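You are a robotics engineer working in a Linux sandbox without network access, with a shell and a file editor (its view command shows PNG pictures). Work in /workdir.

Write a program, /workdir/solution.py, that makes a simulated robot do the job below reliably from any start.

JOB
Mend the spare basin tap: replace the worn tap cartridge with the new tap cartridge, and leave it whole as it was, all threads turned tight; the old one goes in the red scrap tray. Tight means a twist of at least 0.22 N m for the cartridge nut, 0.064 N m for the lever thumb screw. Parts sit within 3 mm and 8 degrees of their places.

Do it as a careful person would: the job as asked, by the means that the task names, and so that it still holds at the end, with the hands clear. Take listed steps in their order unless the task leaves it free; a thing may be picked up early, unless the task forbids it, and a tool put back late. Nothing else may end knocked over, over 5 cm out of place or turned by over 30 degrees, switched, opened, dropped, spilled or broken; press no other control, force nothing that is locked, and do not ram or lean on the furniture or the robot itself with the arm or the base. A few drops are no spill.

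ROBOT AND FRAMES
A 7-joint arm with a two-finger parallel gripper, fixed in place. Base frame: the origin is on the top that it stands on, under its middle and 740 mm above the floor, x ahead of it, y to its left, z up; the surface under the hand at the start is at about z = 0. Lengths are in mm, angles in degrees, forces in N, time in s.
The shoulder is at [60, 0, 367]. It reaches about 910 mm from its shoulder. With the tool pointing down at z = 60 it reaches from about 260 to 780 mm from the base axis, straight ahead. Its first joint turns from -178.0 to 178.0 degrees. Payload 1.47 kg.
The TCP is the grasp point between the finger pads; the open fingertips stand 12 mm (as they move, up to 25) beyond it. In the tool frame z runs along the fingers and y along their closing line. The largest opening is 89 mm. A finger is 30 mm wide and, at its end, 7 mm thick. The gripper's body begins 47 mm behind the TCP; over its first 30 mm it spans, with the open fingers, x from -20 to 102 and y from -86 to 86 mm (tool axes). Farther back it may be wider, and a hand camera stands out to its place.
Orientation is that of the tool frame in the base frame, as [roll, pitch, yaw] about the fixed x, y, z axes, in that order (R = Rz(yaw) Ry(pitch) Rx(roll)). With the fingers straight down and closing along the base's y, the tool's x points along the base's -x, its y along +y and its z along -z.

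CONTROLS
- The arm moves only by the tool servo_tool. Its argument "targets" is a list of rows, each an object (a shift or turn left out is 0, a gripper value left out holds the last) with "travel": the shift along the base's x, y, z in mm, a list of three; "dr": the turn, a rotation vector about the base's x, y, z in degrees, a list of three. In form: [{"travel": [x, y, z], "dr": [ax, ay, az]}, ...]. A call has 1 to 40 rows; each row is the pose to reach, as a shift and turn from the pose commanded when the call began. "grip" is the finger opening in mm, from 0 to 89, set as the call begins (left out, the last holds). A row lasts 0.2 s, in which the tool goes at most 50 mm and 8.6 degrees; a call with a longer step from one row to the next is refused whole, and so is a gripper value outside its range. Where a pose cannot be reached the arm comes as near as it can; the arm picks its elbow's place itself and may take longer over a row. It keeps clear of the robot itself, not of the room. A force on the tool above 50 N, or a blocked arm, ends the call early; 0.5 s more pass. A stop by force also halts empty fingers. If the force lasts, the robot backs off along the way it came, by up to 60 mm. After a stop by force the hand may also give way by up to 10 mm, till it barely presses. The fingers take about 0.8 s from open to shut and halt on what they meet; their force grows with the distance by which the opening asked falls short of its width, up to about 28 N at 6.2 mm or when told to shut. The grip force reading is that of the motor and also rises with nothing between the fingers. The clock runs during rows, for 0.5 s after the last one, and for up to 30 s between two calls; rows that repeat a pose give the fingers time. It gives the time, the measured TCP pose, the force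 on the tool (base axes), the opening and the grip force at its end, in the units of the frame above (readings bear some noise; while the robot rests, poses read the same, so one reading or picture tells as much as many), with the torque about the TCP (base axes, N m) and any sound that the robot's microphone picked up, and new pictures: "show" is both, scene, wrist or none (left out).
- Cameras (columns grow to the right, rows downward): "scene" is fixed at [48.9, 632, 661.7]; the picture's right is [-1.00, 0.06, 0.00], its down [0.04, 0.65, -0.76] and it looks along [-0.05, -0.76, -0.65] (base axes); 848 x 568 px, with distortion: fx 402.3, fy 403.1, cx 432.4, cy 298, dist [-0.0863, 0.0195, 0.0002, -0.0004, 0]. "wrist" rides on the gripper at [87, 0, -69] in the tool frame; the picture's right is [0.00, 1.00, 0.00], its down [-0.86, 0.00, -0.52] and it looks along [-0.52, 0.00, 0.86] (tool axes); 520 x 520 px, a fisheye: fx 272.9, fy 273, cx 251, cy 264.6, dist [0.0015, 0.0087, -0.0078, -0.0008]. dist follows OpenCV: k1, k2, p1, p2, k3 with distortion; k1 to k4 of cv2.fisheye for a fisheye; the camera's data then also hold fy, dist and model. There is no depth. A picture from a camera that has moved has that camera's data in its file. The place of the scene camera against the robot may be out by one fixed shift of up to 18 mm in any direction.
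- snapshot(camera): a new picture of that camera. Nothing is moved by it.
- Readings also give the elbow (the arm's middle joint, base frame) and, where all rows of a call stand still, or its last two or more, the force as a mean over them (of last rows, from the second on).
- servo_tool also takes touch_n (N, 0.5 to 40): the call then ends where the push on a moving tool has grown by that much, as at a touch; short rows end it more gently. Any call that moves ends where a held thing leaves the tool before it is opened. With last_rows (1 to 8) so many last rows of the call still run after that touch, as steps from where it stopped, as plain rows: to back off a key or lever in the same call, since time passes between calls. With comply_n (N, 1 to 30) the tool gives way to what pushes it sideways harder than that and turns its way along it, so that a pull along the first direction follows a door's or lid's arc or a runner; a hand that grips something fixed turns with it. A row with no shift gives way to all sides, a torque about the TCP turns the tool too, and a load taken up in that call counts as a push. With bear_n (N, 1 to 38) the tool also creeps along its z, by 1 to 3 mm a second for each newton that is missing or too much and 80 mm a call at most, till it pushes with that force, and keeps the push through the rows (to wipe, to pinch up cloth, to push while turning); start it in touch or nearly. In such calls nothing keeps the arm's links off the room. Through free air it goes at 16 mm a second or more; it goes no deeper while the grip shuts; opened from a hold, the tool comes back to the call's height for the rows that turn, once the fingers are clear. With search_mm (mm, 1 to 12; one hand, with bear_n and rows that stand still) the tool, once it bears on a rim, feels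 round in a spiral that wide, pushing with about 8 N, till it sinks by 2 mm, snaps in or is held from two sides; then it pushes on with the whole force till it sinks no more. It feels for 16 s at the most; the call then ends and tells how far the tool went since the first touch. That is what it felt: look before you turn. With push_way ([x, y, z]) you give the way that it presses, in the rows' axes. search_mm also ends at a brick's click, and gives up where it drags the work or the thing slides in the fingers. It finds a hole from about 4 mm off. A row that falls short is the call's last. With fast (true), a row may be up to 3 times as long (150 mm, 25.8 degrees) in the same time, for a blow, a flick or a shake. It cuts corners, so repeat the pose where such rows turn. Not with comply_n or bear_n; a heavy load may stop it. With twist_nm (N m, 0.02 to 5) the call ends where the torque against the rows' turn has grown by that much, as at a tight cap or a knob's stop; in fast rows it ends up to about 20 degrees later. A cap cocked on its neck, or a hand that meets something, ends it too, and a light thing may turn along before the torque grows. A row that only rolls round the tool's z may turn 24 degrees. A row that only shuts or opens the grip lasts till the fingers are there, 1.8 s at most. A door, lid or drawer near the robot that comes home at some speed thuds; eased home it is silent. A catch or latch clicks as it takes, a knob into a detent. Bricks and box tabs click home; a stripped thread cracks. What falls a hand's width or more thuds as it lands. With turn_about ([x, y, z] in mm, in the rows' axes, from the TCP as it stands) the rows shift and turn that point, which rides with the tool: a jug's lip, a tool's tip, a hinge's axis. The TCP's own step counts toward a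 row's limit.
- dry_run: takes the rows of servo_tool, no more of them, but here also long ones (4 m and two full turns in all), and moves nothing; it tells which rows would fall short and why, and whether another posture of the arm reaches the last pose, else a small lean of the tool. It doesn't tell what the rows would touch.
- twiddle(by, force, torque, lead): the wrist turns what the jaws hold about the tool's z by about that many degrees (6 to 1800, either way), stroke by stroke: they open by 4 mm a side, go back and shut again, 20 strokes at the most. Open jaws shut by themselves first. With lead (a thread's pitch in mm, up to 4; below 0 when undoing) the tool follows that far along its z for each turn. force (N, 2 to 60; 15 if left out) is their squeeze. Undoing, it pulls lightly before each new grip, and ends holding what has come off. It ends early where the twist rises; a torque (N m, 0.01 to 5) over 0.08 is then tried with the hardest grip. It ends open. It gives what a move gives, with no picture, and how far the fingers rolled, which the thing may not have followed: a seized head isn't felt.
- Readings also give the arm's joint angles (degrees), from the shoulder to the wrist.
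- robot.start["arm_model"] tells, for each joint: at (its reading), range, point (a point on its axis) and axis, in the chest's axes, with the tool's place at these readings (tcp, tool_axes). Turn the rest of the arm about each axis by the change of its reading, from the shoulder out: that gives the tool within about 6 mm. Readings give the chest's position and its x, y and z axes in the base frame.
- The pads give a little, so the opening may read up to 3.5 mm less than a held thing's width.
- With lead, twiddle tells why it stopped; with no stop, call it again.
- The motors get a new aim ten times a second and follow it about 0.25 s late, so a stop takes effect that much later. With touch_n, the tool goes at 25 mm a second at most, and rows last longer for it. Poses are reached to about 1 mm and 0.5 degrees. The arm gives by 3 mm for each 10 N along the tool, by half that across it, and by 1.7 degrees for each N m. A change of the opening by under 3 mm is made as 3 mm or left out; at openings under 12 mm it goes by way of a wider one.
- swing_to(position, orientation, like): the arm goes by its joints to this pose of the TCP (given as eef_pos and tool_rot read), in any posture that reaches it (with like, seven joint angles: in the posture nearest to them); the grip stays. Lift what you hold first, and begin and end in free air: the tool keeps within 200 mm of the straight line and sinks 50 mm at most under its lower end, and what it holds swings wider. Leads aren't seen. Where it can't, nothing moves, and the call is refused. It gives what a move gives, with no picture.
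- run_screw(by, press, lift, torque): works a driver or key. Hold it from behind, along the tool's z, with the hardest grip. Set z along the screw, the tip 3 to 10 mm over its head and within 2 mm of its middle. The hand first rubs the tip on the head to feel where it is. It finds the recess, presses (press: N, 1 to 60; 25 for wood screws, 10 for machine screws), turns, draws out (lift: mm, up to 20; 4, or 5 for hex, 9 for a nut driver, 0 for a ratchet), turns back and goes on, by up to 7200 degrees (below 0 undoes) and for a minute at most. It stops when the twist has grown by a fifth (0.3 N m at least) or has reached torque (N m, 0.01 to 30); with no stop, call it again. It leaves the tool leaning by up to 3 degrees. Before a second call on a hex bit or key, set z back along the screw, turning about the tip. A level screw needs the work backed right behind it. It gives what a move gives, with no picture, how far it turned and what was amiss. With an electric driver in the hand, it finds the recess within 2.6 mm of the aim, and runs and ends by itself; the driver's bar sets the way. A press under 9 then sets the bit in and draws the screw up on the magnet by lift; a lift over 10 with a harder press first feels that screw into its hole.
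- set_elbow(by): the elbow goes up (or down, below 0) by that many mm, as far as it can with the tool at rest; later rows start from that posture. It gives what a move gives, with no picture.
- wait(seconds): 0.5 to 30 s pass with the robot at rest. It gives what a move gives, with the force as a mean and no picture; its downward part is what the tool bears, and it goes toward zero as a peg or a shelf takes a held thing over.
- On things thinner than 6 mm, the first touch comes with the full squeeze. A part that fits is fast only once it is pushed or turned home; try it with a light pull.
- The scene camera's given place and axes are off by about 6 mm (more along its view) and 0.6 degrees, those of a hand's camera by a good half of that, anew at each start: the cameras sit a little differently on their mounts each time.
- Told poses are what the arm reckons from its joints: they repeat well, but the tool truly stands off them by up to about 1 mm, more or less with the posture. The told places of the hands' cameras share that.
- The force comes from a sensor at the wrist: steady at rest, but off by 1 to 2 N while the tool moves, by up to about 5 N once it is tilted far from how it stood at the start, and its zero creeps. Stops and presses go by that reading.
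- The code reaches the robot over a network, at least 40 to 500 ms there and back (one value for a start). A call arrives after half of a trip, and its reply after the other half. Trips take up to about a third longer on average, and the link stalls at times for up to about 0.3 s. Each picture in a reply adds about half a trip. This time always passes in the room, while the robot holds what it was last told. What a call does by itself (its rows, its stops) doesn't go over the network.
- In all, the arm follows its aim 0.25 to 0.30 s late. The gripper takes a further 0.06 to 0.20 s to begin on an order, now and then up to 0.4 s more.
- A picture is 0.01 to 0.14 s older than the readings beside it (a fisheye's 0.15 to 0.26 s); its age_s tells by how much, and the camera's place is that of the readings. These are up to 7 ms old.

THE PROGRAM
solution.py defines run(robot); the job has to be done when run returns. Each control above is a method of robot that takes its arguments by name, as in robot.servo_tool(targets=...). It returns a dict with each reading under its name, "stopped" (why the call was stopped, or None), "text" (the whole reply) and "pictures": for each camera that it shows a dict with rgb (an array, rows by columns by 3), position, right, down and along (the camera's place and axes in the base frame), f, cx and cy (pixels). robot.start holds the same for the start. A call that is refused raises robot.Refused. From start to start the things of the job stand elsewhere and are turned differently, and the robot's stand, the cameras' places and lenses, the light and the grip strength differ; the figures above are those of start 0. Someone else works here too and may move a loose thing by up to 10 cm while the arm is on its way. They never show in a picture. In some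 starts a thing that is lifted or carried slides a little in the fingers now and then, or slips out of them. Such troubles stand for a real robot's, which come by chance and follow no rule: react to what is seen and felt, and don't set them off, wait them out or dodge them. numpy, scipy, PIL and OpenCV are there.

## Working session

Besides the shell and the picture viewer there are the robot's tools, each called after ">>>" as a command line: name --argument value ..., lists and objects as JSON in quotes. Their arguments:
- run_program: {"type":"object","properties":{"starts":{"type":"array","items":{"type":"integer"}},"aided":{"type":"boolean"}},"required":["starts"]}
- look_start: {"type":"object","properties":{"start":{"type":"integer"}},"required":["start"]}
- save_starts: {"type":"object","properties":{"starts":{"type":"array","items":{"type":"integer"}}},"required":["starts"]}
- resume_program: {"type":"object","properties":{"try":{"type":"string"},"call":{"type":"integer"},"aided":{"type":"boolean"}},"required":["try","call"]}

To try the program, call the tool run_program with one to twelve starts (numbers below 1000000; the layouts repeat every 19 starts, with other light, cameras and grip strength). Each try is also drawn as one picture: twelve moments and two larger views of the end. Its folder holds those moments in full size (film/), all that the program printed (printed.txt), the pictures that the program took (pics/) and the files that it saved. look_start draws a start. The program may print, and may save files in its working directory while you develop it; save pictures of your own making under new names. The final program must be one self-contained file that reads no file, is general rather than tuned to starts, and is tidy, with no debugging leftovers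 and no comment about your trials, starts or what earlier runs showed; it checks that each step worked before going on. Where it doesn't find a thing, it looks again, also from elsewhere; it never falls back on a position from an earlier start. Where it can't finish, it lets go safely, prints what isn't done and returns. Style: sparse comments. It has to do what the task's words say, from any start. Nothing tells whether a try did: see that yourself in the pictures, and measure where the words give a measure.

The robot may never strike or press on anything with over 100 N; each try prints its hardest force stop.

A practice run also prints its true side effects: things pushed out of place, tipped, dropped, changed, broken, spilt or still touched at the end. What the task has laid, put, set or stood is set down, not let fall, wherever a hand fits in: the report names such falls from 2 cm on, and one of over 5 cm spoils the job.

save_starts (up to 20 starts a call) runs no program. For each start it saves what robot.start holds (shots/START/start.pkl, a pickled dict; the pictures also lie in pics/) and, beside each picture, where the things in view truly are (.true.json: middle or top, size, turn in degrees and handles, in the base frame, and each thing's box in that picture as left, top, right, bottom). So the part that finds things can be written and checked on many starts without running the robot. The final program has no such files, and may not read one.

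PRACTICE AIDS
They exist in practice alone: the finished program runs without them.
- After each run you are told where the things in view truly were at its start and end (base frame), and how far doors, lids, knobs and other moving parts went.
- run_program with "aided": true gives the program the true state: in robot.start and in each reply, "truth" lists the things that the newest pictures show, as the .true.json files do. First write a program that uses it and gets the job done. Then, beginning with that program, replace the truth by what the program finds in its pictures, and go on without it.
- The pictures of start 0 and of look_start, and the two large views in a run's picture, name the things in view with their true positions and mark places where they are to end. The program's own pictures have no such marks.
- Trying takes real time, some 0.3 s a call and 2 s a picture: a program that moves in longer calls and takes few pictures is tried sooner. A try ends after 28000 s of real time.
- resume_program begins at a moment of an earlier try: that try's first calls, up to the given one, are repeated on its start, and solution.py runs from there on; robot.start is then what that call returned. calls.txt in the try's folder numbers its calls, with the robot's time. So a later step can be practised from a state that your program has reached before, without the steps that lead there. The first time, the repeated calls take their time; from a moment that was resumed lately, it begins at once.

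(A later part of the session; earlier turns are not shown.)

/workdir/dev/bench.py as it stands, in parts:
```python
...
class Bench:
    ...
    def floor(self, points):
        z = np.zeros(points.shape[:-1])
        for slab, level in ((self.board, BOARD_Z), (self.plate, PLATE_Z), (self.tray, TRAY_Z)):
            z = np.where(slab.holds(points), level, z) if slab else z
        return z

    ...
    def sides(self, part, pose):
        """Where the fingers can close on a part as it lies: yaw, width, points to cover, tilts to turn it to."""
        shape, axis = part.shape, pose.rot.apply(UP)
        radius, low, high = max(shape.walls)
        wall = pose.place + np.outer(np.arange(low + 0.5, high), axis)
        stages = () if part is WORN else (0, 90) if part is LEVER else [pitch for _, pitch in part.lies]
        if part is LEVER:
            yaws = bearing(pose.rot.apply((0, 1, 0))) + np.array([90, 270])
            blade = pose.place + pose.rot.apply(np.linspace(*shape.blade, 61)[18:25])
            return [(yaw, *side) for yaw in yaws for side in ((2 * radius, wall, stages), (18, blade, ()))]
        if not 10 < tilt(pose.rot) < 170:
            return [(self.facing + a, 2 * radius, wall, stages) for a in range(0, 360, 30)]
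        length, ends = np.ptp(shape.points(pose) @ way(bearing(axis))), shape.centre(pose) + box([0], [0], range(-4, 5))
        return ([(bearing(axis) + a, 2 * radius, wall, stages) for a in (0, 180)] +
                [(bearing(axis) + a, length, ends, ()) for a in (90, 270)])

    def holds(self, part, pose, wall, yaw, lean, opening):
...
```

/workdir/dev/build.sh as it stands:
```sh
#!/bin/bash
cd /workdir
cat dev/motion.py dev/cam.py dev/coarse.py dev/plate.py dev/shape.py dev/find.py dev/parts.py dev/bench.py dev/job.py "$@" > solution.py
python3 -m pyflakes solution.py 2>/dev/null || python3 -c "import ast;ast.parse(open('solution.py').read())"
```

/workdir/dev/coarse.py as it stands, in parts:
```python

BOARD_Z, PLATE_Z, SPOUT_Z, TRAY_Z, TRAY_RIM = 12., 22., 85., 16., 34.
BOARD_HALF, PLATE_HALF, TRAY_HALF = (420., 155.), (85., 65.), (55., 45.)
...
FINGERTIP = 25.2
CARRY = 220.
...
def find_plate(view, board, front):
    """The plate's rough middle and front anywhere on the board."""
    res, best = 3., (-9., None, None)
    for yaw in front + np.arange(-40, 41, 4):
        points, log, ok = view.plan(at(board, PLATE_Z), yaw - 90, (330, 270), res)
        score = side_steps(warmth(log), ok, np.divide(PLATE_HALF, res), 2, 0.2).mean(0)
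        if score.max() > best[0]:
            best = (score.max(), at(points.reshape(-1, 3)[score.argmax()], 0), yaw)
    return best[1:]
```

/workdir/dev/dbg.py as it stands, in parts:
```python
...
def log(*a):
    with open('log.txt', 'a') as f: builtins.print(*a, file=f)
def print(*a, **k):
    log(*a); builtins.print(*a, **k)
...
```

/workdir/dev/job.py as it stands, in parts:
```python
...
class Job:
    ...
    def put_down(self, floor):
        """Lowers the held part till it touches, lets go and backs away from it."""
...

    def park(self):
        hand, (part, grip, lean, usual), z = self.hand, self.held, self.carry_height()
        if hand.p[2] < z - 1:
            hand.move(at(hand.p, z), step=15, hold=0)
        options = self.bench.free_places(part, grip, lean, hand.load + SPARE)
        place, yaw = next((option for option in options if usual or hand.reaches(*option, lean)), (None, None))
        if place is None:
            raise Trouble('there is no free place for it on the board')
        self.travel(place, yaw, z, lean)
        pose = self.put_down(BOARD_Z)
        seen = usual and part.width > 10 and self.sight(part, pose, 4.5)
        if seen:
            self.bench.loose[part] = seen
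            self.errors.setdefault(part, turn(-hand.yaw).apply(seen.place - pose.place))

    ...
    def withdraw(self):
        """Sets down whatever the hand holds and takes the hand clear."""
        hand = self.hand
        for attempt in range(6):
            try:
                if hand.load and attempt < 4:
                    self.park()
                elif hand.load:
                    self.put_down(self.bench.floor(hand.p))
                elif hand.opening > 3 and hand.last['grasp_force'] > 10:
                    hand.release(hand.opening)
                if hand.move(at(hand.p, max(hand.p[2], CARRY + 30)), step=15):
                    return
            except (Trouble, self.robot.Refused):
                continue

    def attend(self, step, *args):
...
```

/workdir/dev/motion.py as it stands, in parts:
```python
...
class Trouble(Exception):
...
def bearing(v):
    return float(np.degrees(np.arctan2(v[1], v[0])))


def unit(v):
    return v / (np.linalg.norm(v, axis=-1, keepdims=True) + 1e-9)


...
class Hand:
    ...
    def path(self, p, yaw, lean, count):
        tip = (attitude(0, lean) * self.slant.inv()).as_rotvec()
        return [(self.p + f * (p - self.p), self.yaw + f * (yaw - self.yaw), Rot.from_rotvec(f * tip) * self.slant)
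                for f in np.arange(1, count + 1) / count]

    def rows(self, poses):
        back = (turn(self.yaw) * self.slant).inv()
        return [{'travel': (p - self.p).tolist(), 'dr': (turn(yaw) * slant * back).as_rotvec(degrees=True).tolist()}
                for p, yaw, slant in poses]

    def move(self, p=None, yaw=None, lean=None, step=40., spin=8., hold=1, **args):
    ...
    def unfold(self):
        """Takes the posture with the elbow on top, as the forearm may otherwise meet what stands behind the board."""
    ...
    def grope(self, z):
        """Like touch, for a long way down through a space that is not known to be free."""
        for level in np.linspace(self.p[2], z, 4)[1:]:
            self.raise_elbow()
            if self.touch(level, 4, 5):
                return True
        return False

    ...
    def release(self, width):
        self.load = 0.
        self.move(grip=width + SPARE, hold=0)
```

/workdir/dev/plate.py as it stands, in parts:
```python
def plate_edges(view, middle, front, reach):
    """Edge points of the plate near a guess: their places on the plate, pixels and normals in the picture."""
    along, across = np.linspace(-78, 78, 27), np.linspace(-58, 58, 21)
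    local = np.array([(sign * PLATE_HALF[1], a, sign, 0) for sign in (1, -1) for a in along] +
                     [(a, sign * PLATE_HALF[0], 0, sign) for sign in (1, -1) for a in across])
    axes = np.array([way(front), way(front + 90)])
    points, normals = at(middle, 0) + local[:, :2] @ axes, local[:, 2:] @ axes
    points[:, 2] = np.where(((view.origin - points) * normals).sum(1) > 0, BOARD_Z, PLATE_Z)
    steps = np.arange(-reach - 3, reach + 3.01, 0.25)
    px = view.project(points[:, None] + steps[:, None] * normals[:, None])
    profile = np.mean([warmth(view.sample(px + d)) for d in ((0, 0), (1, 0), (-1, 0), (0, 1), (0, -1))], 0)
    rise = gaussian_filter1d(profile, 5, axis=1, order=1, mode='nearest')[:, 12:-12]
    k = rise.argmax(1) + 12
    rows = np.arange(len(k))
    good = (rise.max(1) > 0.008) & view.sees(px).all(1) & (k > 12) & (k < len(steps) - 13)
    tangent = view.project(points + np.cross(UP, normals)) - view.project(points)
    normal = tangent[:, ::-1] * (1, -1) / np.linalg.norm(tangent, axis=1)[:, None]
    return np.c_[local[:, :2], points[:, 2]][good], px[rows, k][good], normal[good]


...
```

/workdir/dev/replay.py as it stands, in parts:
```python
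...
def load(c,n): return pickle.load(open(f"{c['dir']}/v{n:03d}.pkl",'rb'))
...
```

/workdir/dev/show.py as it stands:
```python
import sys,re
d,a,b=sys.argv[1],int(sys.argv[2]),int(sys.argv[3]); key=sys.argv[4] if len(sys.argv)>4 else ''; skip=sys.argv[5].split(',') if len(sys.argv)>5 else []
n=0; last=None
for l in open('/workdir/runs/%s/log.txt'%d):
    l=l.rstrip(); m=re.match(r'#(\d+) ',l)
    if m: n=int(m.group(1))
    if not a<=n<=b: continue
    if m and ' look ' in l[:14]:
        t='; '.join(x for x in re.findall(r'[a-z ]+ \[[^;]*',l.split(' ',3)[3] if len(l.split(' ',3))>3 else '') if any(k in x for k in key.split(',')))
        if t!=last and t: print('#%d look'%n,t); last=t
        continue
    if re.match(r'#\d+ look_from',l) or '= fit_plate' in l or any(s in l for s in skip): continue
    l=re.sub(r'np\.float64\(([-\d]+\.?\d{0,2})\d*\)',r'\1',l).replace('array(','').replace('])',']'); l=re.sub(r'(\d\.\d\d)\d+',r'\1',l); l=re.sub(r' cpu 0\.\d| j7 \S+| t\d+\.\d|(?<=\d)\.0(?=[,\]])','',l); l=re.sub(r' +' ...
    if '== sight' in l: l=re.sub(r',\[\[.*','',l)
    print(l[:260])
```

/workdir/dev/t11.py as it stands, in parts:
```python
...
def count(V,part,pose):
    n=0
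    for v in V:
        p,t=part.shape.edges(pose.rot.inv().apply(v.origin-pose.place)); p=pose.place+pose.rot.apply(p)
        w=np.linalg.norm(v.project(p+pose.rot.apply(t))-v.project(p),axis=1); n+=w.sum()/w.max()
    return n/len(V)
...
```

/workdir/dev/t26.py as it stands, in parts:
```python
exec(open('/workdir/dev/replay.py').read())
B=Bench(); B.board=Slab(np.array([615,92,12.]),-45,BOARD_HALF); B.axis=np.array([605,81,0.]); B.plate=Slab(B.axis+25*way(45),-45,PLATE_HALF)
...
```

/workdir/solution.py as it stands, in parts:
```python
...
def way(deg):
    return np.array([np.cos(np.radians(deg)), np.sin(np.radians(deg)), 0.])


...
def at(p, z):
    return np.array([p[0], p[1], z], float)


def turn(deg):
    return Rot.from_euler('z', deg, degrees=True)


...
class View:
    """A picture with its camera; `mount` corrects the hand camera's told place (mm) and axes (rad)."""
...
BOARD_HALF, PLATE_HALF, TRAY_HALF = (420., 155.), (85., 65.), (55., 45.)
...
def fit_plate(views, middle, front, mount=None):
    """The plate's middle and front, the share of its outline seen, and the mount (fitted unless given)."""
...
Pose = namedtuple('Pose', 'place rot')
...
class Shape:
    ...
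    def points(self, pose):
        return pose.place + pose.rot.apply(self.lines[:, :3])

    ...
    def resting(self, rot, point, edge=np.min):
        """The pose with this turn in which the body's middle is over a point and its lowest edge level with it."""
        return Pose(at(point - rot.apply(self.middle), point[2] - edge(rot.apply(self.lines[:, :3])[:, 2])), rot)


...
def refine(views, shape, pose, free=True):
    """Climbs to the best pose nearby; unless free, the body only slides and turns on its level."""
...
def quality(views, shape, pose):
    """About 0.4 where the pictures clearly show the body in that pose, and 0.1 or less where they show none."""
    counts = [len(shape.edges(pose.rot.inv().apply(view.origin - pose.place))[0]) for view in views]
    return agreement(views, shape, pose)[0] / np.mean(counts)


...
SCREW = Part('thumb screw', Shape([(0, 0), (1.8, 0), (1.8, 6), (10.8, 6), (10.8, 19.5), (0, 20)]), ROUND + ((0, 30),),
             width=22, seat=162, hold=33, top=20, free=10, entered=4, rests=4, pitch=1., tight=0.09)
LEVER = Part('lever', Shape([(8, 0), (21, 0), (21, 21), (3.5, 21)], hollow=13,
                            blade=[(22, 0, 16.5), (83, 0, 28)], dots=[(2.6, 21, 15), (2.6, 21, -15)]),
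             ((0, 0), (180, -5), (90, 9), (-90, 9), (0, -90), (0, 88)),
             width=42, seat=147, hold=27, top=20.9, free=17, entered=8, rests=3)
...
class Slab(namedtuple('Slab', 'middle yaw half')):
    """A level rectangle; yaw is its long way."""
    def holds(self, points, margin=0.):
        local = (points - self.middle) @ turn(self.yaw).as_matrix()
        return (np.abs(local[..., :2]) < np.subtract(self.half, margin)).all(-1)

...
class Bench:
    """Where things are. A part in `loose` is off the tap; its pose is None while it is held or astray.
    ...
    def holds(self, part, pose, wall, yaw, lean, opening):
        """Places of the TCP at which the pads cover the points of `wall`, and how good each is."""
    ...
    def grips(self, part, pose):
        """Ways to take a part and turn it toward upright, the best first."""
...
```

```bash
cd /workdir; cat dev/pv.py; ls runs/029_start112/v7[5-9]*.pkl; python3 - <<'E'
import pickle, numpy as np
from PIL import Image
import glob
fs=[f for f in sorted(glob.glob('/workdir/runs/029_start112/v7[5-9]*.pkl'))]
ims=[]
for f in fs:
    d=pickle.load(open(f,'rb'))
    if 'inspect' in d['who'] or 'sight' in d['who']: ims.append(d['pic']['rgb']); print(f,d['who'],d['p'],d['rot'])
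im=np.hstack([i[60:400,80:440] for i in ims[1:5]])
Image.fromarray(im).resize((im.shape[1]*4//3,im.shape[0]*4//3)).save('/tmp/o.png')
E
grep "== centre_on_tap" runs/029_start112/log.txt; python3 dev/show.py 029_start112 866 980 "screw" "quality,grope,lift<,dry_run,fit_pose,inspect" | cut -c1-230 | head -60
```

```text
import sys,pickle,cv2,numpy as np
out,d=sys.argv[1:3]; ims=[np.asarray(pickle.load(open('/workdir/runs/%s/v%03d.pkl'%(d,int(n)),'rb'))['pic']['rgb'],np.uint8) for n in sys.argv[3:]]
while len(ims)%3: ims.append(ims[0]*0)
cv2.imwrite('/workdir/pics/'+out,np.vstack([np.hstack(ims[i:i+3]) for i in range(0,len(ims),3)])[...,::-1])
runs/029_start112/v756.pkl
runs/029_start112/v757.pkl
runs/029_start112/v760.pkl
runs/029_start112/v764.pkl
runs/029_start112/v767.pkl
runs/029_start112/v769.pkl
runs/029_start112/v771.pkl
runs/029_start112/v773.pkl
runs/029_start112/v775.pkl
runs/029_start112/v777.pkl
runs/029_start112/v792.pkl
runs/029_start112/v795.pkl
runs/029_start112/v797.pkl
runs/029_start112/v799.pkl
/workdir/runs/029_start112/v757.pkl look<sight<fit [641.5 -23.4 219.6] [179.9, -0.1, 45.0]
/workdir/runs/029_start112/v760.pkl look<sight<take [535.9  66.4  99.3] [179.9, -0.1, 45.0]
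/workdir/runs/029_start112/v773.pkl look<look_from<inspect [559.6  36.3 219.3] [-180.0, 0.0, -116.3]
/workdir/runs/029_start112/v775.pkl look<look_from<inspect [559.4  36.4 219. ] [179.9, -0.1, 3.5]
/workdir/runs/029_start112/v777.pkl look<look_from<inspect [559.8  36.4 219.6] [-179.9, -0.1, 123.8]
   == centre_on_tap [] (array([639.85, -25.05,   0.  ]), array([-1.36,  0.74,  0.  ]), np.float64(-0.29999999999998295)) cpu 0.1
#869 travel<pick<recover {'grip': 37.50} p[558.3,35.2,259.7] r[-179.8,-10,-0.1] F[0.2,-1.6,1.5] M[0.25,0.06,0.05] op37.1/0.0
#873 lower_and_clasp<pick<recover p[557.9,35.2,90.6] r[-179.8,-10,-0.1] F[0.3,-1.7,1.6] M[0.27,0.1,0.04] op37.1/0.1
#874 touch<lower_and_clasp<pick {'touch_n': 4} p[557.8,35.3,53] r[-179.9,-10,-0.1] F[-0.5,-1.3,2.7] M[0.23,0.08,0.04] op37.1/0.1 stopped in row 9: touch
#875 lower_and_clasp<pick<recover p[557.8,35.3,54] r[-179.8,-10,-0.1] F[0.2,-1.5,1.7] M[0.23,0.08,0.04] op37.1/0.1
TROUBLE fit ['thumb screw',2] the fingers meet something call 875
#876 withdraw p[558,35.6,249.6] r[-179.8,-10.1,-0.1] F[0.1,-1.4,1.5] M[0.22,0.06,0.03] op37.1/0.0
#878 look  screw [559,35,23] y3 t90
 == search ['thumb screw'] [560.2 45.12 22.8 ] tilt 90 axis -87 x -71.6 cpu 4.8
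#892 pick<recover<fit p[559.1,36.7,259.3] r[179.8,-0.1,123.7] F[0.3,-1.6,1.6] M[0.25,0.06,0] op88.8/0.1
 == grips ['thumb screw'] [Grip(place=[560.02,48.62,40.8 ],yaw=92.96,lean=50,lean_after=50,width=21.6,spare=10),Grip(place=[560.02,48.62,39.8 ],yaw=92.96,lean=55,lean_after=55,width=21.6,spare=10),Grip(place=[560.64,36.63,42.8 ],y
#903 travel<pick<recover {'grip': 31.6} p[560.6,36.2,259.8] r[-179.9,19.8,92.9] F[0,-1.9,1.4] M[0.35,0.02,0] op31.2/0.1
#908 lower_and_clasp<pick<recover p[561.1,36.9,87.7] r[179.8,20.1,93] F[-0.2,-1.9,1.6] M[0.37,0.01,0.02] op31.2/0.1
#909 touch<lower_and_clasp<pick {'touch_n': 4} p[561,36.9,53.9] r[179.8,20.1,93] F[-1,-1.2,2.2] M[0.29,-0.04,0.02] op31.2/0.1 stopped in row 9: touch
#910 lower_and_clasp<pick<recover p[560.8,36.8,55] r[179.8,20.1,93] F[-0.4,-1.3,1.4] M[0.27,-0.04,0.03] op31.2/0.0
TROUBLE fit ['thumb screw',3] the fingers meet something call 910
#911 withdraw p[560.6,36.7,250.2] r[-179.7,20,93.2] F[-0.2,-1.6,1.1] M[0.31,0,0] op31.2/0.1
 == search ['thumb screw'] [559.99 45.31 22.8 ] tilt 90 axis -86 x -90.0 cpu 4.7
#928 pick<recover<fit p[560.4,36.2,259.8] r[-179.9,0.1,123.8] F[0.1,-1.4,1.3] M[0.23,0.04,-0.01] op88.8/0.0
 == grips ['thumb screw'] [Grip(place=[559.59,50.79,38.8 ],yaw=94.17,lean=60,lean_after=60,width=21.6,spare=10),Grip(place=[559.45,52.79,37.8 ],yaw=94.17,lean=65,lean_after=65,width=21.6,spare=10),Grip(place=[559.74,48.8 ,40.8 ],y
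#942 travel<pick<recover {'grip': 31.6} p[560.4,36.3,260] r[179.9,19.9,94.2] F[-0.2,-2,1.2] M[0.36,-0.01,0.01] op31.7/0.0
#946 lower_and_clasp<pick<recover p[560.4,36.8,87.6] r[-179.9,20,94.2] F[-0.3,-2.1,1.3] M[0.38,-0.01,0.03] op31.7/0.0
#947 touch<lower_and_clasp<pick {'touch_n': 4} p[560.6,36.7,53.9] r[-179.9,19.9,94.3] F[-0.9,-0.8,1.9] M[0.36,0.02,0.02] op31.7/0.0 stopped in row 9: touch
#948 lower_and_clasp<pick<recover p[560.7,36.6,54.7] r[-179.9,20,94.2] F[-0.6,-1.5,1.4] M[0.3,-0.05,0.03] op31.7/0.1
TROUBLE fit ['thumb screw',4] the fingers meet something call 948
#949 withdraw p[560.6,36.7,250.1] r[180,20,94.2] F[-0.3,-1.8,1.4] M[0.34,-0.02,0.02] op31.7/0.2
 == search ['thumb screw'] [559.82 45.17 22.8 ] tilt 90 axis -87 x -90.0 cpu 4.8
#966 pick<recover<fit p[559.8,36.7,260] r[-180,0.2,123.6] F[0.1,-1.6,1.9] M[0.26,0.03,-0.01] op88.8/0.1
 == grips ['thumb screw'] [Grip(place=[559.52,50.66,38.8 ],yaw=93.14,lean=60,lean_after=60,width=21.6,spare=10),Grip(place=[559.41,52.66,37.8 ],yaw=93.14,lean=65,lean_after=65,width=21.6,spare=10),Grip(place=[559.63,48.66,40.8 ],y
#972 travel<pick<recover {'grip': 37.5} p[558.1,35.1,259.5] r[180,-9.9,3.1] F[-0.1,-1.7,1.6] M[0.25,0.04,0.05] op37.1/0.0
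#976 lower_and_clasp<pick<recover p[558.2,35.2,90.6] r[180,-9.9,3.2] F[-0.1,-1.5,1.9] M[0.23,0.04,0.04] op37.1/0.0
#977 touch<lower_and_clasp<pick {'touch_n': 4} p[558.3,35.2,53.2] r[180,-9.9,3.2] F[-0.5,-1.7,2.8] M[0.27,0.05,0.04] op37.1/0.0 stopped in row 9: touch
#978 lower_and_clasp<pick<recover p[558.4,35.2,54.3] r[180,-9.9,3.2] F[0.3,-1.8,1.5] M[0.27,0.1,0.04] op37.1/0.0
TROUBLE fit ['thumb screw',5] the fingers meet something call 978
#979 withdraw p[558.3,35.3,249.3] r[-179.9,-9.9,3.2] F[-0.3,-1.7,1.1] M[0.26,-0.01,0.03] op37.1/0.1
Not done: fit the thumb screw (the fingers meet something)
```

View /tmp/o.png

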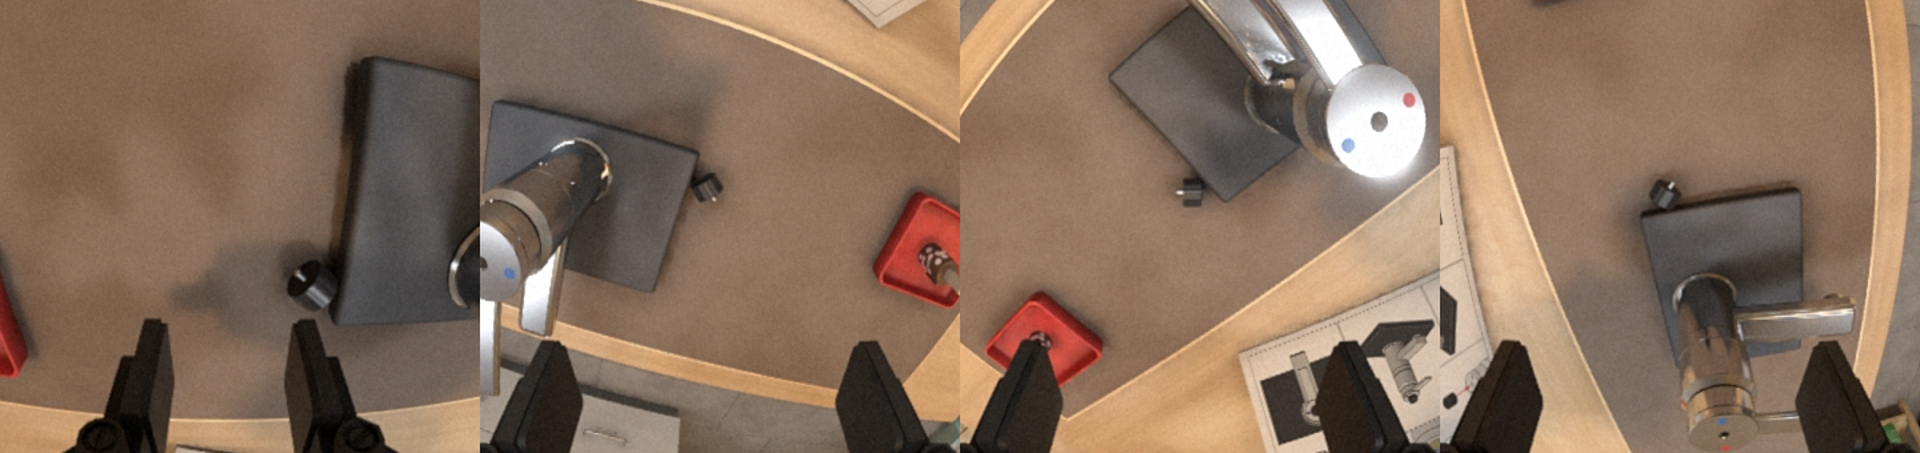

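```bash
cd /workdir; cat > /tmp/a.py <<'E'
import re,glob,numpy as np
seen=set()
for f in sorted(glob.glob('/workdir/runs/0*/log.txt')):
    for l in open(f):
        if ' look ' not in l[:14]: continue
        T={k.strip().split('<')[-1].split(' ',1)[-1] if '<' in k else k.strip():(np.array(eval(c)),float(y),t) for k,c,y,t in re.findall(r'([a-z_< ]+) (\[[-\d,.]+\]) y(-?\d+) t([\d.]+|None)',l)}
        tap=T.get('spare basin tap')
        if not tap: continue
        a=np.radians(tap[1]-90); fr=np.array([np.cos(a),np.sin(a)]); sd=np.array([-fr[1],fr[0]])
        mid=tap[0][:2]-13*fr
        for k,(c,y,t) in T.items():
            if 'tap' in k or 'tray' in k: continue
            d=c[:2]-mid
            if abs(d@fr)<60 and abs(d@sd)<80 and c[2]<62:
                key=(f,k,tuple(c))
                if key not in seen: seen.add(key); print(f[14:25],k,c,'tilt',t,round(d@fr),round(d@sd))
E
python3 /tmp/a.py | head -40; grep -h "== locate_tap" runs/02[139]*/log.txt | sed 's/.*np.float64([-0-9.]*), array(\[//; s/\]).*//' | awk -F, '{n++; a+=$1;b+=$2;c+=$3; cc+=$3*$3} END{print n,a/n,b/n,c/n,sqrt(cc/n-c*c/n/n)}'; python3 - <<'E'
import json,glob
f=sorted(glob.glob('/workdir/shots/*/pics/*.true.json'))[:1] or glob.glob('/workdir/shots/*/*.true.json')[:1]
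for t in json.load(open(f[0])): print(t)
E
```

```text
014_start24 dome [602  45  52] tilt 91 -2 73
017_start53 screw [581 -32  37] tilt 30 -22 -64
017_start56 screw [452 517  39] tilt 90 7 68
021_start74 c nut [604  43  41] tilt 0 -3 74
021_start78 c nut [633  78  41] tilt 0 -7 -72
021_start79 lever [671 130  40] tilt 89 56 37
021_start79 lever [676 122  30] tilt 3 54 28
021_start79 lever [676 123  30] tilt 3 54 28
021_start80 c nut [515  76  41] tilt 180 -42 59
021_start80 lever [620 -16  35] tilt 178 -33 -80
023_start88 screw [470 505  38] tilt 0 -5 50
023_start88 screw [471 505  38] tilt 0 -5 49
023_start88 screw [471 504  38] tilt 0 -6 49
023_start90 dome [598   8  48] tilt 0 19 52
023_start97 screw [605  79  37] tilt 30 -27 -52
023_start97 c nut [538 181  41] tilt 0 -2 67
34 -0.0326471 -0.0208824 -3.13647 4.09314
time_s
things
```

```bash
cd /workdir; dev/build.sh; cat > /tmp/a.py <<'E'
import pickle,glob,numpy as np
exec(open('/workdir/solution.py').read())
np.set_printoptions(precision=2, suppress=True)
res={}
for d in sorted(glob.glob('/workdir/runs/02[39]_*')):
    recs=[pickle.load(open(f,'rb')) for f in sorted(glob.glob(d+'/v0[0-2]*.pkl'))]
    loc=[r for r in recs if 'locate' in r['who']][-6:]
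    over=[r for r in recs if 'over_tap' in r['who']][0]
    T={}
    for r in loc: T.update(r['truth'])
    ax=np.array(T['lever thumb screw']['centre'],float); fr=T['lever thumb screw']['yaw']-90
    new=np.array(T['new tap cartridge']['centre'],float)
    for z in (22,24,26,28):
        PLATE_Z=z
        views=[View(r['pic']) for r in loc]
        m,f,share,mount=fit_plate(views,at(ax,0)+25*way(fr)+(1,1,0),fr+1)
        v=View(over['pic'],mount)
        m1,f1,s1,_=fit_plate([v],m,f,mount)
        e=turn(-fr).apply(m-25*way(f)-at(ax,0)); e1=turn(-fr).apply(m1-25*way(f1)-at(ax,0))
        sc,p=refine(views[1:],LEVER.shape,Pose(at(ax,147),turn(fr)))
        res.setdefault(z,[]).append(np.r_[share,s1,mount[:3],e[:2],e1[:2],quality(views[1:],LEVER.shape,p),p.place[2]-147])
print('share s1 mount(3) e(2) e1(2) q dz')
for z,r in res.items(): print(z,np.mean(r,0),'\n  ',np.std(r,0))
E
time python3 /tmp/a.py
```

```text
share s1 mount(3) e(2) e1(2) q dz
22 [ 0.68  0.79 -0.09 -0.32 -2.63  0.59 -0.55  0.44 -0.58  0.18 -1.67] 
   [0.03 0.02 2.28 1.9  4.43 0.96 0.95 1.01 0.97 0.02 0.73]
24 [ 0.68  0.79 -0.09  0.58 -4.41  0.63 -0.55  0.51 -0.58  0.18  0.18] 
   [0.03 0.02 2.29 1.91 4.43 0.96 0.95 1.02 0.97 0.02 0.7 ]
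26 [ 0.67  0.79 -0.09  1.53 -6.17  0.65 -0.55  0.55 -0.59  0.18  2.05] 
   [0.03 0.02 2.3  1.98 4.44 0.96 0.95 1.01 0.97 0.02 0.78]
28 [ 0.67  0.79 -0.1   2.57 -7.89  0.65 -0.55  0.55 -0.6   0.18  4.02] 
   [0.03 0.02 2.31 2.01 4.44 0.96 0.94 1.   0.97 0.02 0.66]
real	0m36.320s
user	0m35.775s
sys	0m0.400s
```

```bash
cd /workdir; cat > /tmp/b.py <<'E'
import numpy as np,time
exec(open('/workdir/solution.py').read())
np.set_printoptions(precision=1, suppress=True)
PLATE_Z=28.
b=Bench(); b.board=Slab(np.array([651,-14,12.]),-45.,BOARD_HALF)
b.axis=np.array([640,-24,0.]); b.plate=Slab(b.axis+25*way(45),-45.,PLATE_HALF); b.tray=Slab(np.array([389,177,0.]),135.,TRAY_HALF)
b.loose={SCREW:None}
def against(part,rot,start,d):
    p=start.copy()
    while True:
        pose=part.shape.resting(rot,at(p,12))
        pts=part.shape.points(pose)
        if not (b.plate.holds(pts)|b.tray.holds(pts)).any(): return pose
        p+=0.5*d
for name,start,d in (('end',b.plate.middle+85*way(135)-40*way(45),way(135)),('front',b.plate.middle+65*way(45)+55*way(135),way(45)),('back',b.plate.middle-65*way(45)+55*way(135),-way(45)),('tray',b.tray.middle+55*way(-45),way(-45))):
    for pitch in (90,30,180):
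        out=[]
        for yaw in range(0,360 if pitch!=180 else 1,45):
            pose=against(SCREW,Rot.from_euler('yz',(pitch,yaw),degrees=True),start,d)
            g=b.grips(SCREW,pose)
            out.append(len(g))
        print(name,pitch,out,flush=True)
E
time python3 /tmp/b.py
```

```text
end 90 [1, 38, 0, 96, 0, 38, 3, 34]
end 30 [0, 34, 0, 88, 0, 34, 0, 60]
end 180 [46]
front 90 [0, 86, 0, 34, 4, 26, 5, 34]
front 30 [0, 76, 22, 30, 0, 48, 0, 30]
front 180 [36]
back 90 [3, 8, 4, 18, 0, 30, 0, 18]
back 30 [0, 34, 0, 14, 6, 40, 0, 14]
back 180 [4]
tray 90 [0, 73, 0, 97, 0, 69, 0, 115]
tray 30 [0, 111, 0, 134, 0, 103, 0, 180]
tray 180 [46]
real	0m50.488s
user	0m48.634s
sys	0m2.039s
```

```bash
cd /workdir; python3 - <<'E'
def sub(p,*pairs):
    p='/workdir/dev/'+p; s=open(p).read()
    for old,new in pairs:
        assert s.count(old)==1,(p,old,s.count(old))
        s=s.replace(old,new)
    open(p,'w').write(s)
sub('coarse.py',
 ("BOARD_Z, PLATE_Z, SPOUT_Z, TRAY_Z, TRAY_RIM = 12., 22., 85., 16., 34.","BOARD_Z, PLATE_EDGE_Z, PLATE_Z, SPOUT_Z, TRAY_Z, TRAY_RIM = 12., 22., 28., 85., 16., 34."),
 ("at(board, PLATE_Z)","at(board, PLATE_EDGE_Z)"))
sub('plate.py',("BOARD_Z, PLATE_Z)","BOARD_Z, PLATE_EDGE_Z)"))
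sub('motion.py',
 ("""        back = (turn(self.yaw) * self.slant).inv()
        return [{'travel': (p - self.p).tolist(), 'dr': (turn(yaw) * slant * back).as_rotvec(degrees=True).tolist()}
                for p, yaw, slant in poses]
""","""        back, rows, last = (turn(self.yaw) * self.slant).inv(), [], np.zeros(3)
        for p, yaw, slant in poses:
            short = (turn(yaw) * slant * back).as_rotvec(degrees=True)
            last = min(short, short - 360 * unit(short), key=lambda dr: np.linalg.norm(dr - last))
            rows.append({'travel': (p - self.p).tolist(), 'dr': last.tolist()})
        return rows
"""))
sub('bench.py',
 ("""                [(bearing(axis) + a, length, ends, ()) for a in (90, 270)])
""","""                [(bearing(axis) + a, length, ends, ()) for a in (90, 270)] +
                [(bearing(axis) + a, 2 * radius, wall, ()) for a in (45, 135, 225, 315) if part is SCREW])
"""))
sub('job.py',
 ("""    def park(self):
""",'''    def let_down(self):
        """Lets go of a part that has slid far in the fingers as soon as it touches."""
        hand = self.hand
        if not (hand.grope(FINGERTIP) and hand.last['stopped']):
            raise Trouble('there is nothing to set it on')
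        hand.release(hand.load)
        self.bench.blocked.clear()

    def park(self):
'''),
 ("""        for attempt in range(6):
            try:
                if hand.load and attempt < 4:
                    self.park()
                elif hand.load:
                    self.put_down(self.bench.floor(hand.p))
                elif hand.opening > 3 and hand.last['grasp_force'] > 10:
                    hand.release(hand.opening)
                if hand.move(at(hand.p, max(hand.p[2], CARRY + 30)), step=15):
                    return
            except (Trouble, self.robot.Refused):
                continue
""","""        for set_down in 3 * (self.park, self.park, self.let_down):
            with suppress(Trouble, self.robot.Refused):
                if hand.load:
                    set_down()
                elif hand.opening > 3 and hand.last['grasp_force'] > 10:
                    hand.release(hand.opening)
                if hand.move(at(hand.p, max(hand.p[2], CARRY + 30)), step=15):
                    return
"""))
E
grep -n "PLATE_Z\|put_down(" dev/{coarse,plate,bench,job,parts,find}.py; dev/build.sh; awk 'length>120{print FILENAME": "FNR": "length}' solution.py; sed -i '/^PLATE_Z=28/d' /tmp/b.py; python3 /tmp/b.py
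cat > dev/e11.py <<'E'


def run(robot):
    job = Job(robot); hand = job.hand
    hand.unfold()
    p = np.array([610., 150., 260.])
    for start, goal, lean0, lean in ((120, -121, 0, -30), (120, -121, 0, 0), (-120, 130, 0, 35), (57, -124, -35, 57), (-100, 100, 40, -43), (0, 178, 0, 0)):
        mid = bearing(p) - 180
        hand.move(p, mid + start, lean0)
        poses = hand.path(p, mid + goal, lean, 8)
        rows = hand.rows(poses + [(at(p, 50), *poses[-1][1:])])
        short = [dict(r, dr=Rot.from_rotvec(r['dr'], degrees=True).as_rotvec(degrees=True).tolist()) for r in rows]
        for r in (rows, short):
            try: print(start, goal, lean, robot.dry_run(targets=r)['text'][:150])
            except robot.Refused as e: print('refused', e)
        print('  moved', hand.move(p, mid + goal, lean), hand.joints)
E
dev/build.sh dev/e11.py
```

```text
dev/coarse.py:3:BOARD_Z, PLATE_EDGE_Z, PLATE_Z, SPOUT_Z, TRAY_Z, TRAY_RIM = 12., 22., 28., 85., 16., 34.
dev/bench.py:49:        for slab, level in ((self.board, BOARD_Z), (self.plate, PLATE_Z), (self.tray, TRAY_Z)):
dev/bench.py:68:        rims = self.plate.rim(PLATE_Z, 6) + (self.tray.rim(TRAY_RIM, 2) if self.tray else [])
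dev/job.py:273:    def put_down(self, floor):
dev/job.py:307:        pose = self.put_down(BOARD_Z)
dev/job.py:472:        pose = self.put_down(TRAY_Z)
end 90 [45, 38, 44, 97, 44, 38, 47, 34]
end 30 [44, 34, 44, 88, 44, 34, 44, 65]
end 180 [46]
front 90 [36, 86, 38, 34, 42, 26, 41, 34]
front 30 [38, 82, 60, 35, 38, 48, 38, 30]
front 180 [36]
back 90 [21, 8, 22, 18, 18, 30, 18, 18]
back 30 [22, 34, 22, 14, 28, 40, 22, 14]
back 180 [4]
tray 90 [89, 73, 91, 97, 91, 69, 89, 115]
tray 30 [111, 111, 97, 134, 97, 103, 111, 180]
tray 180 [46]
```

>>> run_program --starts '[112]' --aided true

```text
start 112: the program ran to its end; ended at 72 s after 31 calls; force stops 0; side effects: none; picture: runs/030_start112/film.png
truly, at the start (base frame, mm): new tap cartridge middle [523.0, 148.0, 45.0], turned 73.0 degrees; tap dome middle [640.0, -25.0, 127.0], turned 135.0 degrees; tap lever middle [663.0, -2.0, 162.0], turned 135.0 degrees; lever thumb screw middle [640.0, -25.0, 172.0], turned 135.0 degrees; red scrap tray inside top [389.0, 177.0, 16.0], turned 135.0 degrees; red scrap tray middle [389.0, 177.0, 23.0], turned 135.0 degrees
truly, at the end (base frame, mm): new tap cartridge middle [523.0, 148.0, 45.0], turned 73.0 degrees; tap dome middle [640.0, -25.0, 127.0], turned 135.0 degrees; tap lever middle [663.0, -2.0, 162.0], turned 135.0 degrees; lever thumb screw middle [640.0, -25.0, 172.0], turned 135.0 degrees; red scrap tray inside top [389.0, 177.0, 16.0], turned 135.0 degrees; spare basin tap middle [667.0, 2.0, 66.0], turned 135.0 degrees; tap repair board middle [651.0, -14.0, 6.0], turned 135.0 degrees; red scrap tray middle [389.0, 177.0, 23.0], turned 135.0 degrees
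120 -121 -30 every row is in reach
120 -121 -30 would fall short: row 6, 7, 8, 9 (row 6: joint 7 at its end (1 is at the shoulder); short by 1.0 mm and 83.0 degrees; another posture of the arm reach
  moved True [39.8, 19.9, -36.1, 111.8, 52.5, 52.0, 80.0]
120 -121 0 every row is in reach
120 -121 0 would fall short: row 6, 7, 8, 9 (row 6: joint 7 at its end (1 is at the shoulder); short by 0.0 mm and 82.0 degrees; another posture of the arm reach
  moved True [51.8, 29.6, -44.3, 97.7, 23.0, 62.3, 107.5]
-120 130 35 every row is in reach
-120 130 35 would fall short: row 6, 7, 8, 9 (row 6: joint 7 at its end (1 is at the shoulder); short by 2.0 mm and 77.0 degrees; another posture of the arm reach
  moved True [4.7, 46.9, 1.0, 61.3, 22.1, 98.7, -140.2]
57 -124 57 would fall short: row 9 (row 9: the arm is stretched; short by 168.0 mm and 0.0 degrees; no clear posture reaches the last pose from here; it does wit
57 -124 57 would fall short: row 8, 9 (row 8: the arm is stretched; short by 2.0 mm and 136.0 degrees; no clear posture reaches the last pose from here; it does 
  moved True [42.5, 77.7, -55.6, 26.8, 6.3, 119.7, 117.4]
-100 100 -43 every row is in reach
-100 100 -43 would fall short: row 8, 9 (row 8: joint 2, 7 at its end (1 is at the shoulder); short by 1.0 mm and 52.0 degrees; another posture of the arm reaches 
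  moved True [49.7, 29.0, -23.4, 99.5, -36.4, 64.2, -66.4]
0 178 0 every row is in reach
0 178 0 every row is in reach
  moved True [13.4, 22.0, 2.7, 99.7, -2.7, 57.8, -175.4]
```

```bash
cd /workdir; ls dev runs; cat dev/build.sh; wc -l dev/*.py
```

```text
dev:
a1.py
again.py
base.py
bench.py
build.sh
cam.py
cases.pkl
coarse.py
crop.py
dbg.py
ds.py
e1.py
e10.py
e11.py
e2.py
e3.py
e4.py
e5.py
e6.py
e7.py
e8.py
e9.py
final_a.txt
find.py
inject.py
inject2.py
job.py
mkagain.sh
mont.py
motion.py
old
parts.py
plate.py
pv.py
replay.py
shape.py
show.py
stats.py
t1.py
t10.py
t11.py
t12.py
t13.py
t14.py
t15.py
t16.py
t17.py
t18.py
t19.py
t2.py
t20.py
t21.py
t22.py
t23.py
t24.py
t25.py
t26.py
t3.py
t4.py
t5.py
t6.py
t7.py
t8.py
t9.py
u1.py
x1.py
x2.py
x3.py

runs:
002_start4
003_start4
004_start4
005_start4
006_start4
007_start4
008_start4
009_start4
010_start4
011_start1
011_start13
011_start8
012_start0
012_start10
012_start11
012_start12
012_start14
012_start15
012_start2
012_start3
012_start5
012_start6
012_start7
012_start9
013_start0
013_start10
013_start2
013_start3
013_start5
013_start7
014_start19
014_start20
014_start21
014_start22
014_start23
014_start24
014_start26
014_start27
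014_start28
014_start35
014_start36
014_start37
015_start0
016_start38
016_start39
016_start40
016_start41
016_start42
016_start43
016_start44
016_start45
016_start46
016_start47
016_start48
016_start49
017_start50
017_start51
017_start52
017_start53
017_start54
017_start55
017_start56
017_start57
017_start58
017_start59
017_start60
017_start61
018_start50
019_start62
019_start63
019_start64
019_start65
019_start66
019_start67
019_start68
019_start69
019_start70
019_start71
019_start72
019_start73
020_start69
021_start74
021_start75
021_start76
021_start77
021_start78
021_start79
021_start80
021_start81
021_start82
021_start83
021_start84
021_start85
022_start64
022_start65
022_start81
022_start85
023_start86
023_start87
023_start88
023_start89
023_start90
023_start91
023_start92
023_start93
023_start94
023_start95
023_start96
023_start97
024_start95
025_start95
026_start89
027_start89
028_start100
028_start101
028_start102
028_start103
028_start104
028_start105
028_start106
028_start107
028_start108
028_start109
028_start98
028_start99
029_start110
029_start111
029_start112
029_start113
029_start114
029_start115
029_start116
029_start117
029_start118
029_start98
030_start112
#!/bin/bash
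cd /workdir
cat dev/motion.py dev/cam.py dev/coarse.py dev/plate.py dev/shape.py dev/find.py dev/parts.py dev/bench.py dev/job.py "$@" > solution.py
python3 -m pyflakes solution.py 2>/dev/null || python3 -c "import ast;ast.parse(open('solution.py').read())"
    56 dev/a1.py
    36 dev/again.py
    41 dev/base.py
   169 dev/bench.py
    53 dev/cam.py
    59 dev/coarse.py
    16 dev/crop.py
    87 dev/dbg.py
    26 dev/ds.py
    12 dev/e1.py
    21 dev/e10.py
    16 dev/e11.py
    14 dev/e2.py
    21 dev/e3.py
    12 dev/e4.py
    25 dev/e5.py
    21 dev/e6.py
    26 dev/e7.py
    27 dev/e8.py
    16 dev/e9.py
    64 dev/find.py
    32 dev/inject.py
    34 dev/inject2.py
   608 dev/job.py
     9 dev/mont.py
   188 dev/motion.py
    66 dev/parts.py
    41 dev/plate.py
     4 dev/pv.py
    46 dev/replay.py
   109 dev/shape.py
    15 dev/show.py
    13 dev/stats.py
    13 dev/t1.py
    22 dev/t10.py
    29 dev/t11.py
    24 dev/t12.py
    16 dev/t13.py
    21 dev/t14.py
    17 dev/t15.py
     7 dev/t16.py
    15 dev/t17.py
    11 dev/t18.py
    12 dev/t19.py
    11 dev/t2.py
    25 dev/t20.py
    11 dev/t21.py
    33 dev/t22.py
     9 dev/t23.py
    16 dev/t24.py
    10 dev/t25.py
    25 dev/t26.py
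    29 dev/t3.py
    22 dev/t4.py
    18 dev/t5.py
    15 dev/t6.py
    31 dev/t7.py
    19 dev/t8.py
    26 dev/t9.py
    25 dev/u1.py
    49 dev/x1.py
    75 dev/x2.py
    10 dev/x3.py
  2629 total
```

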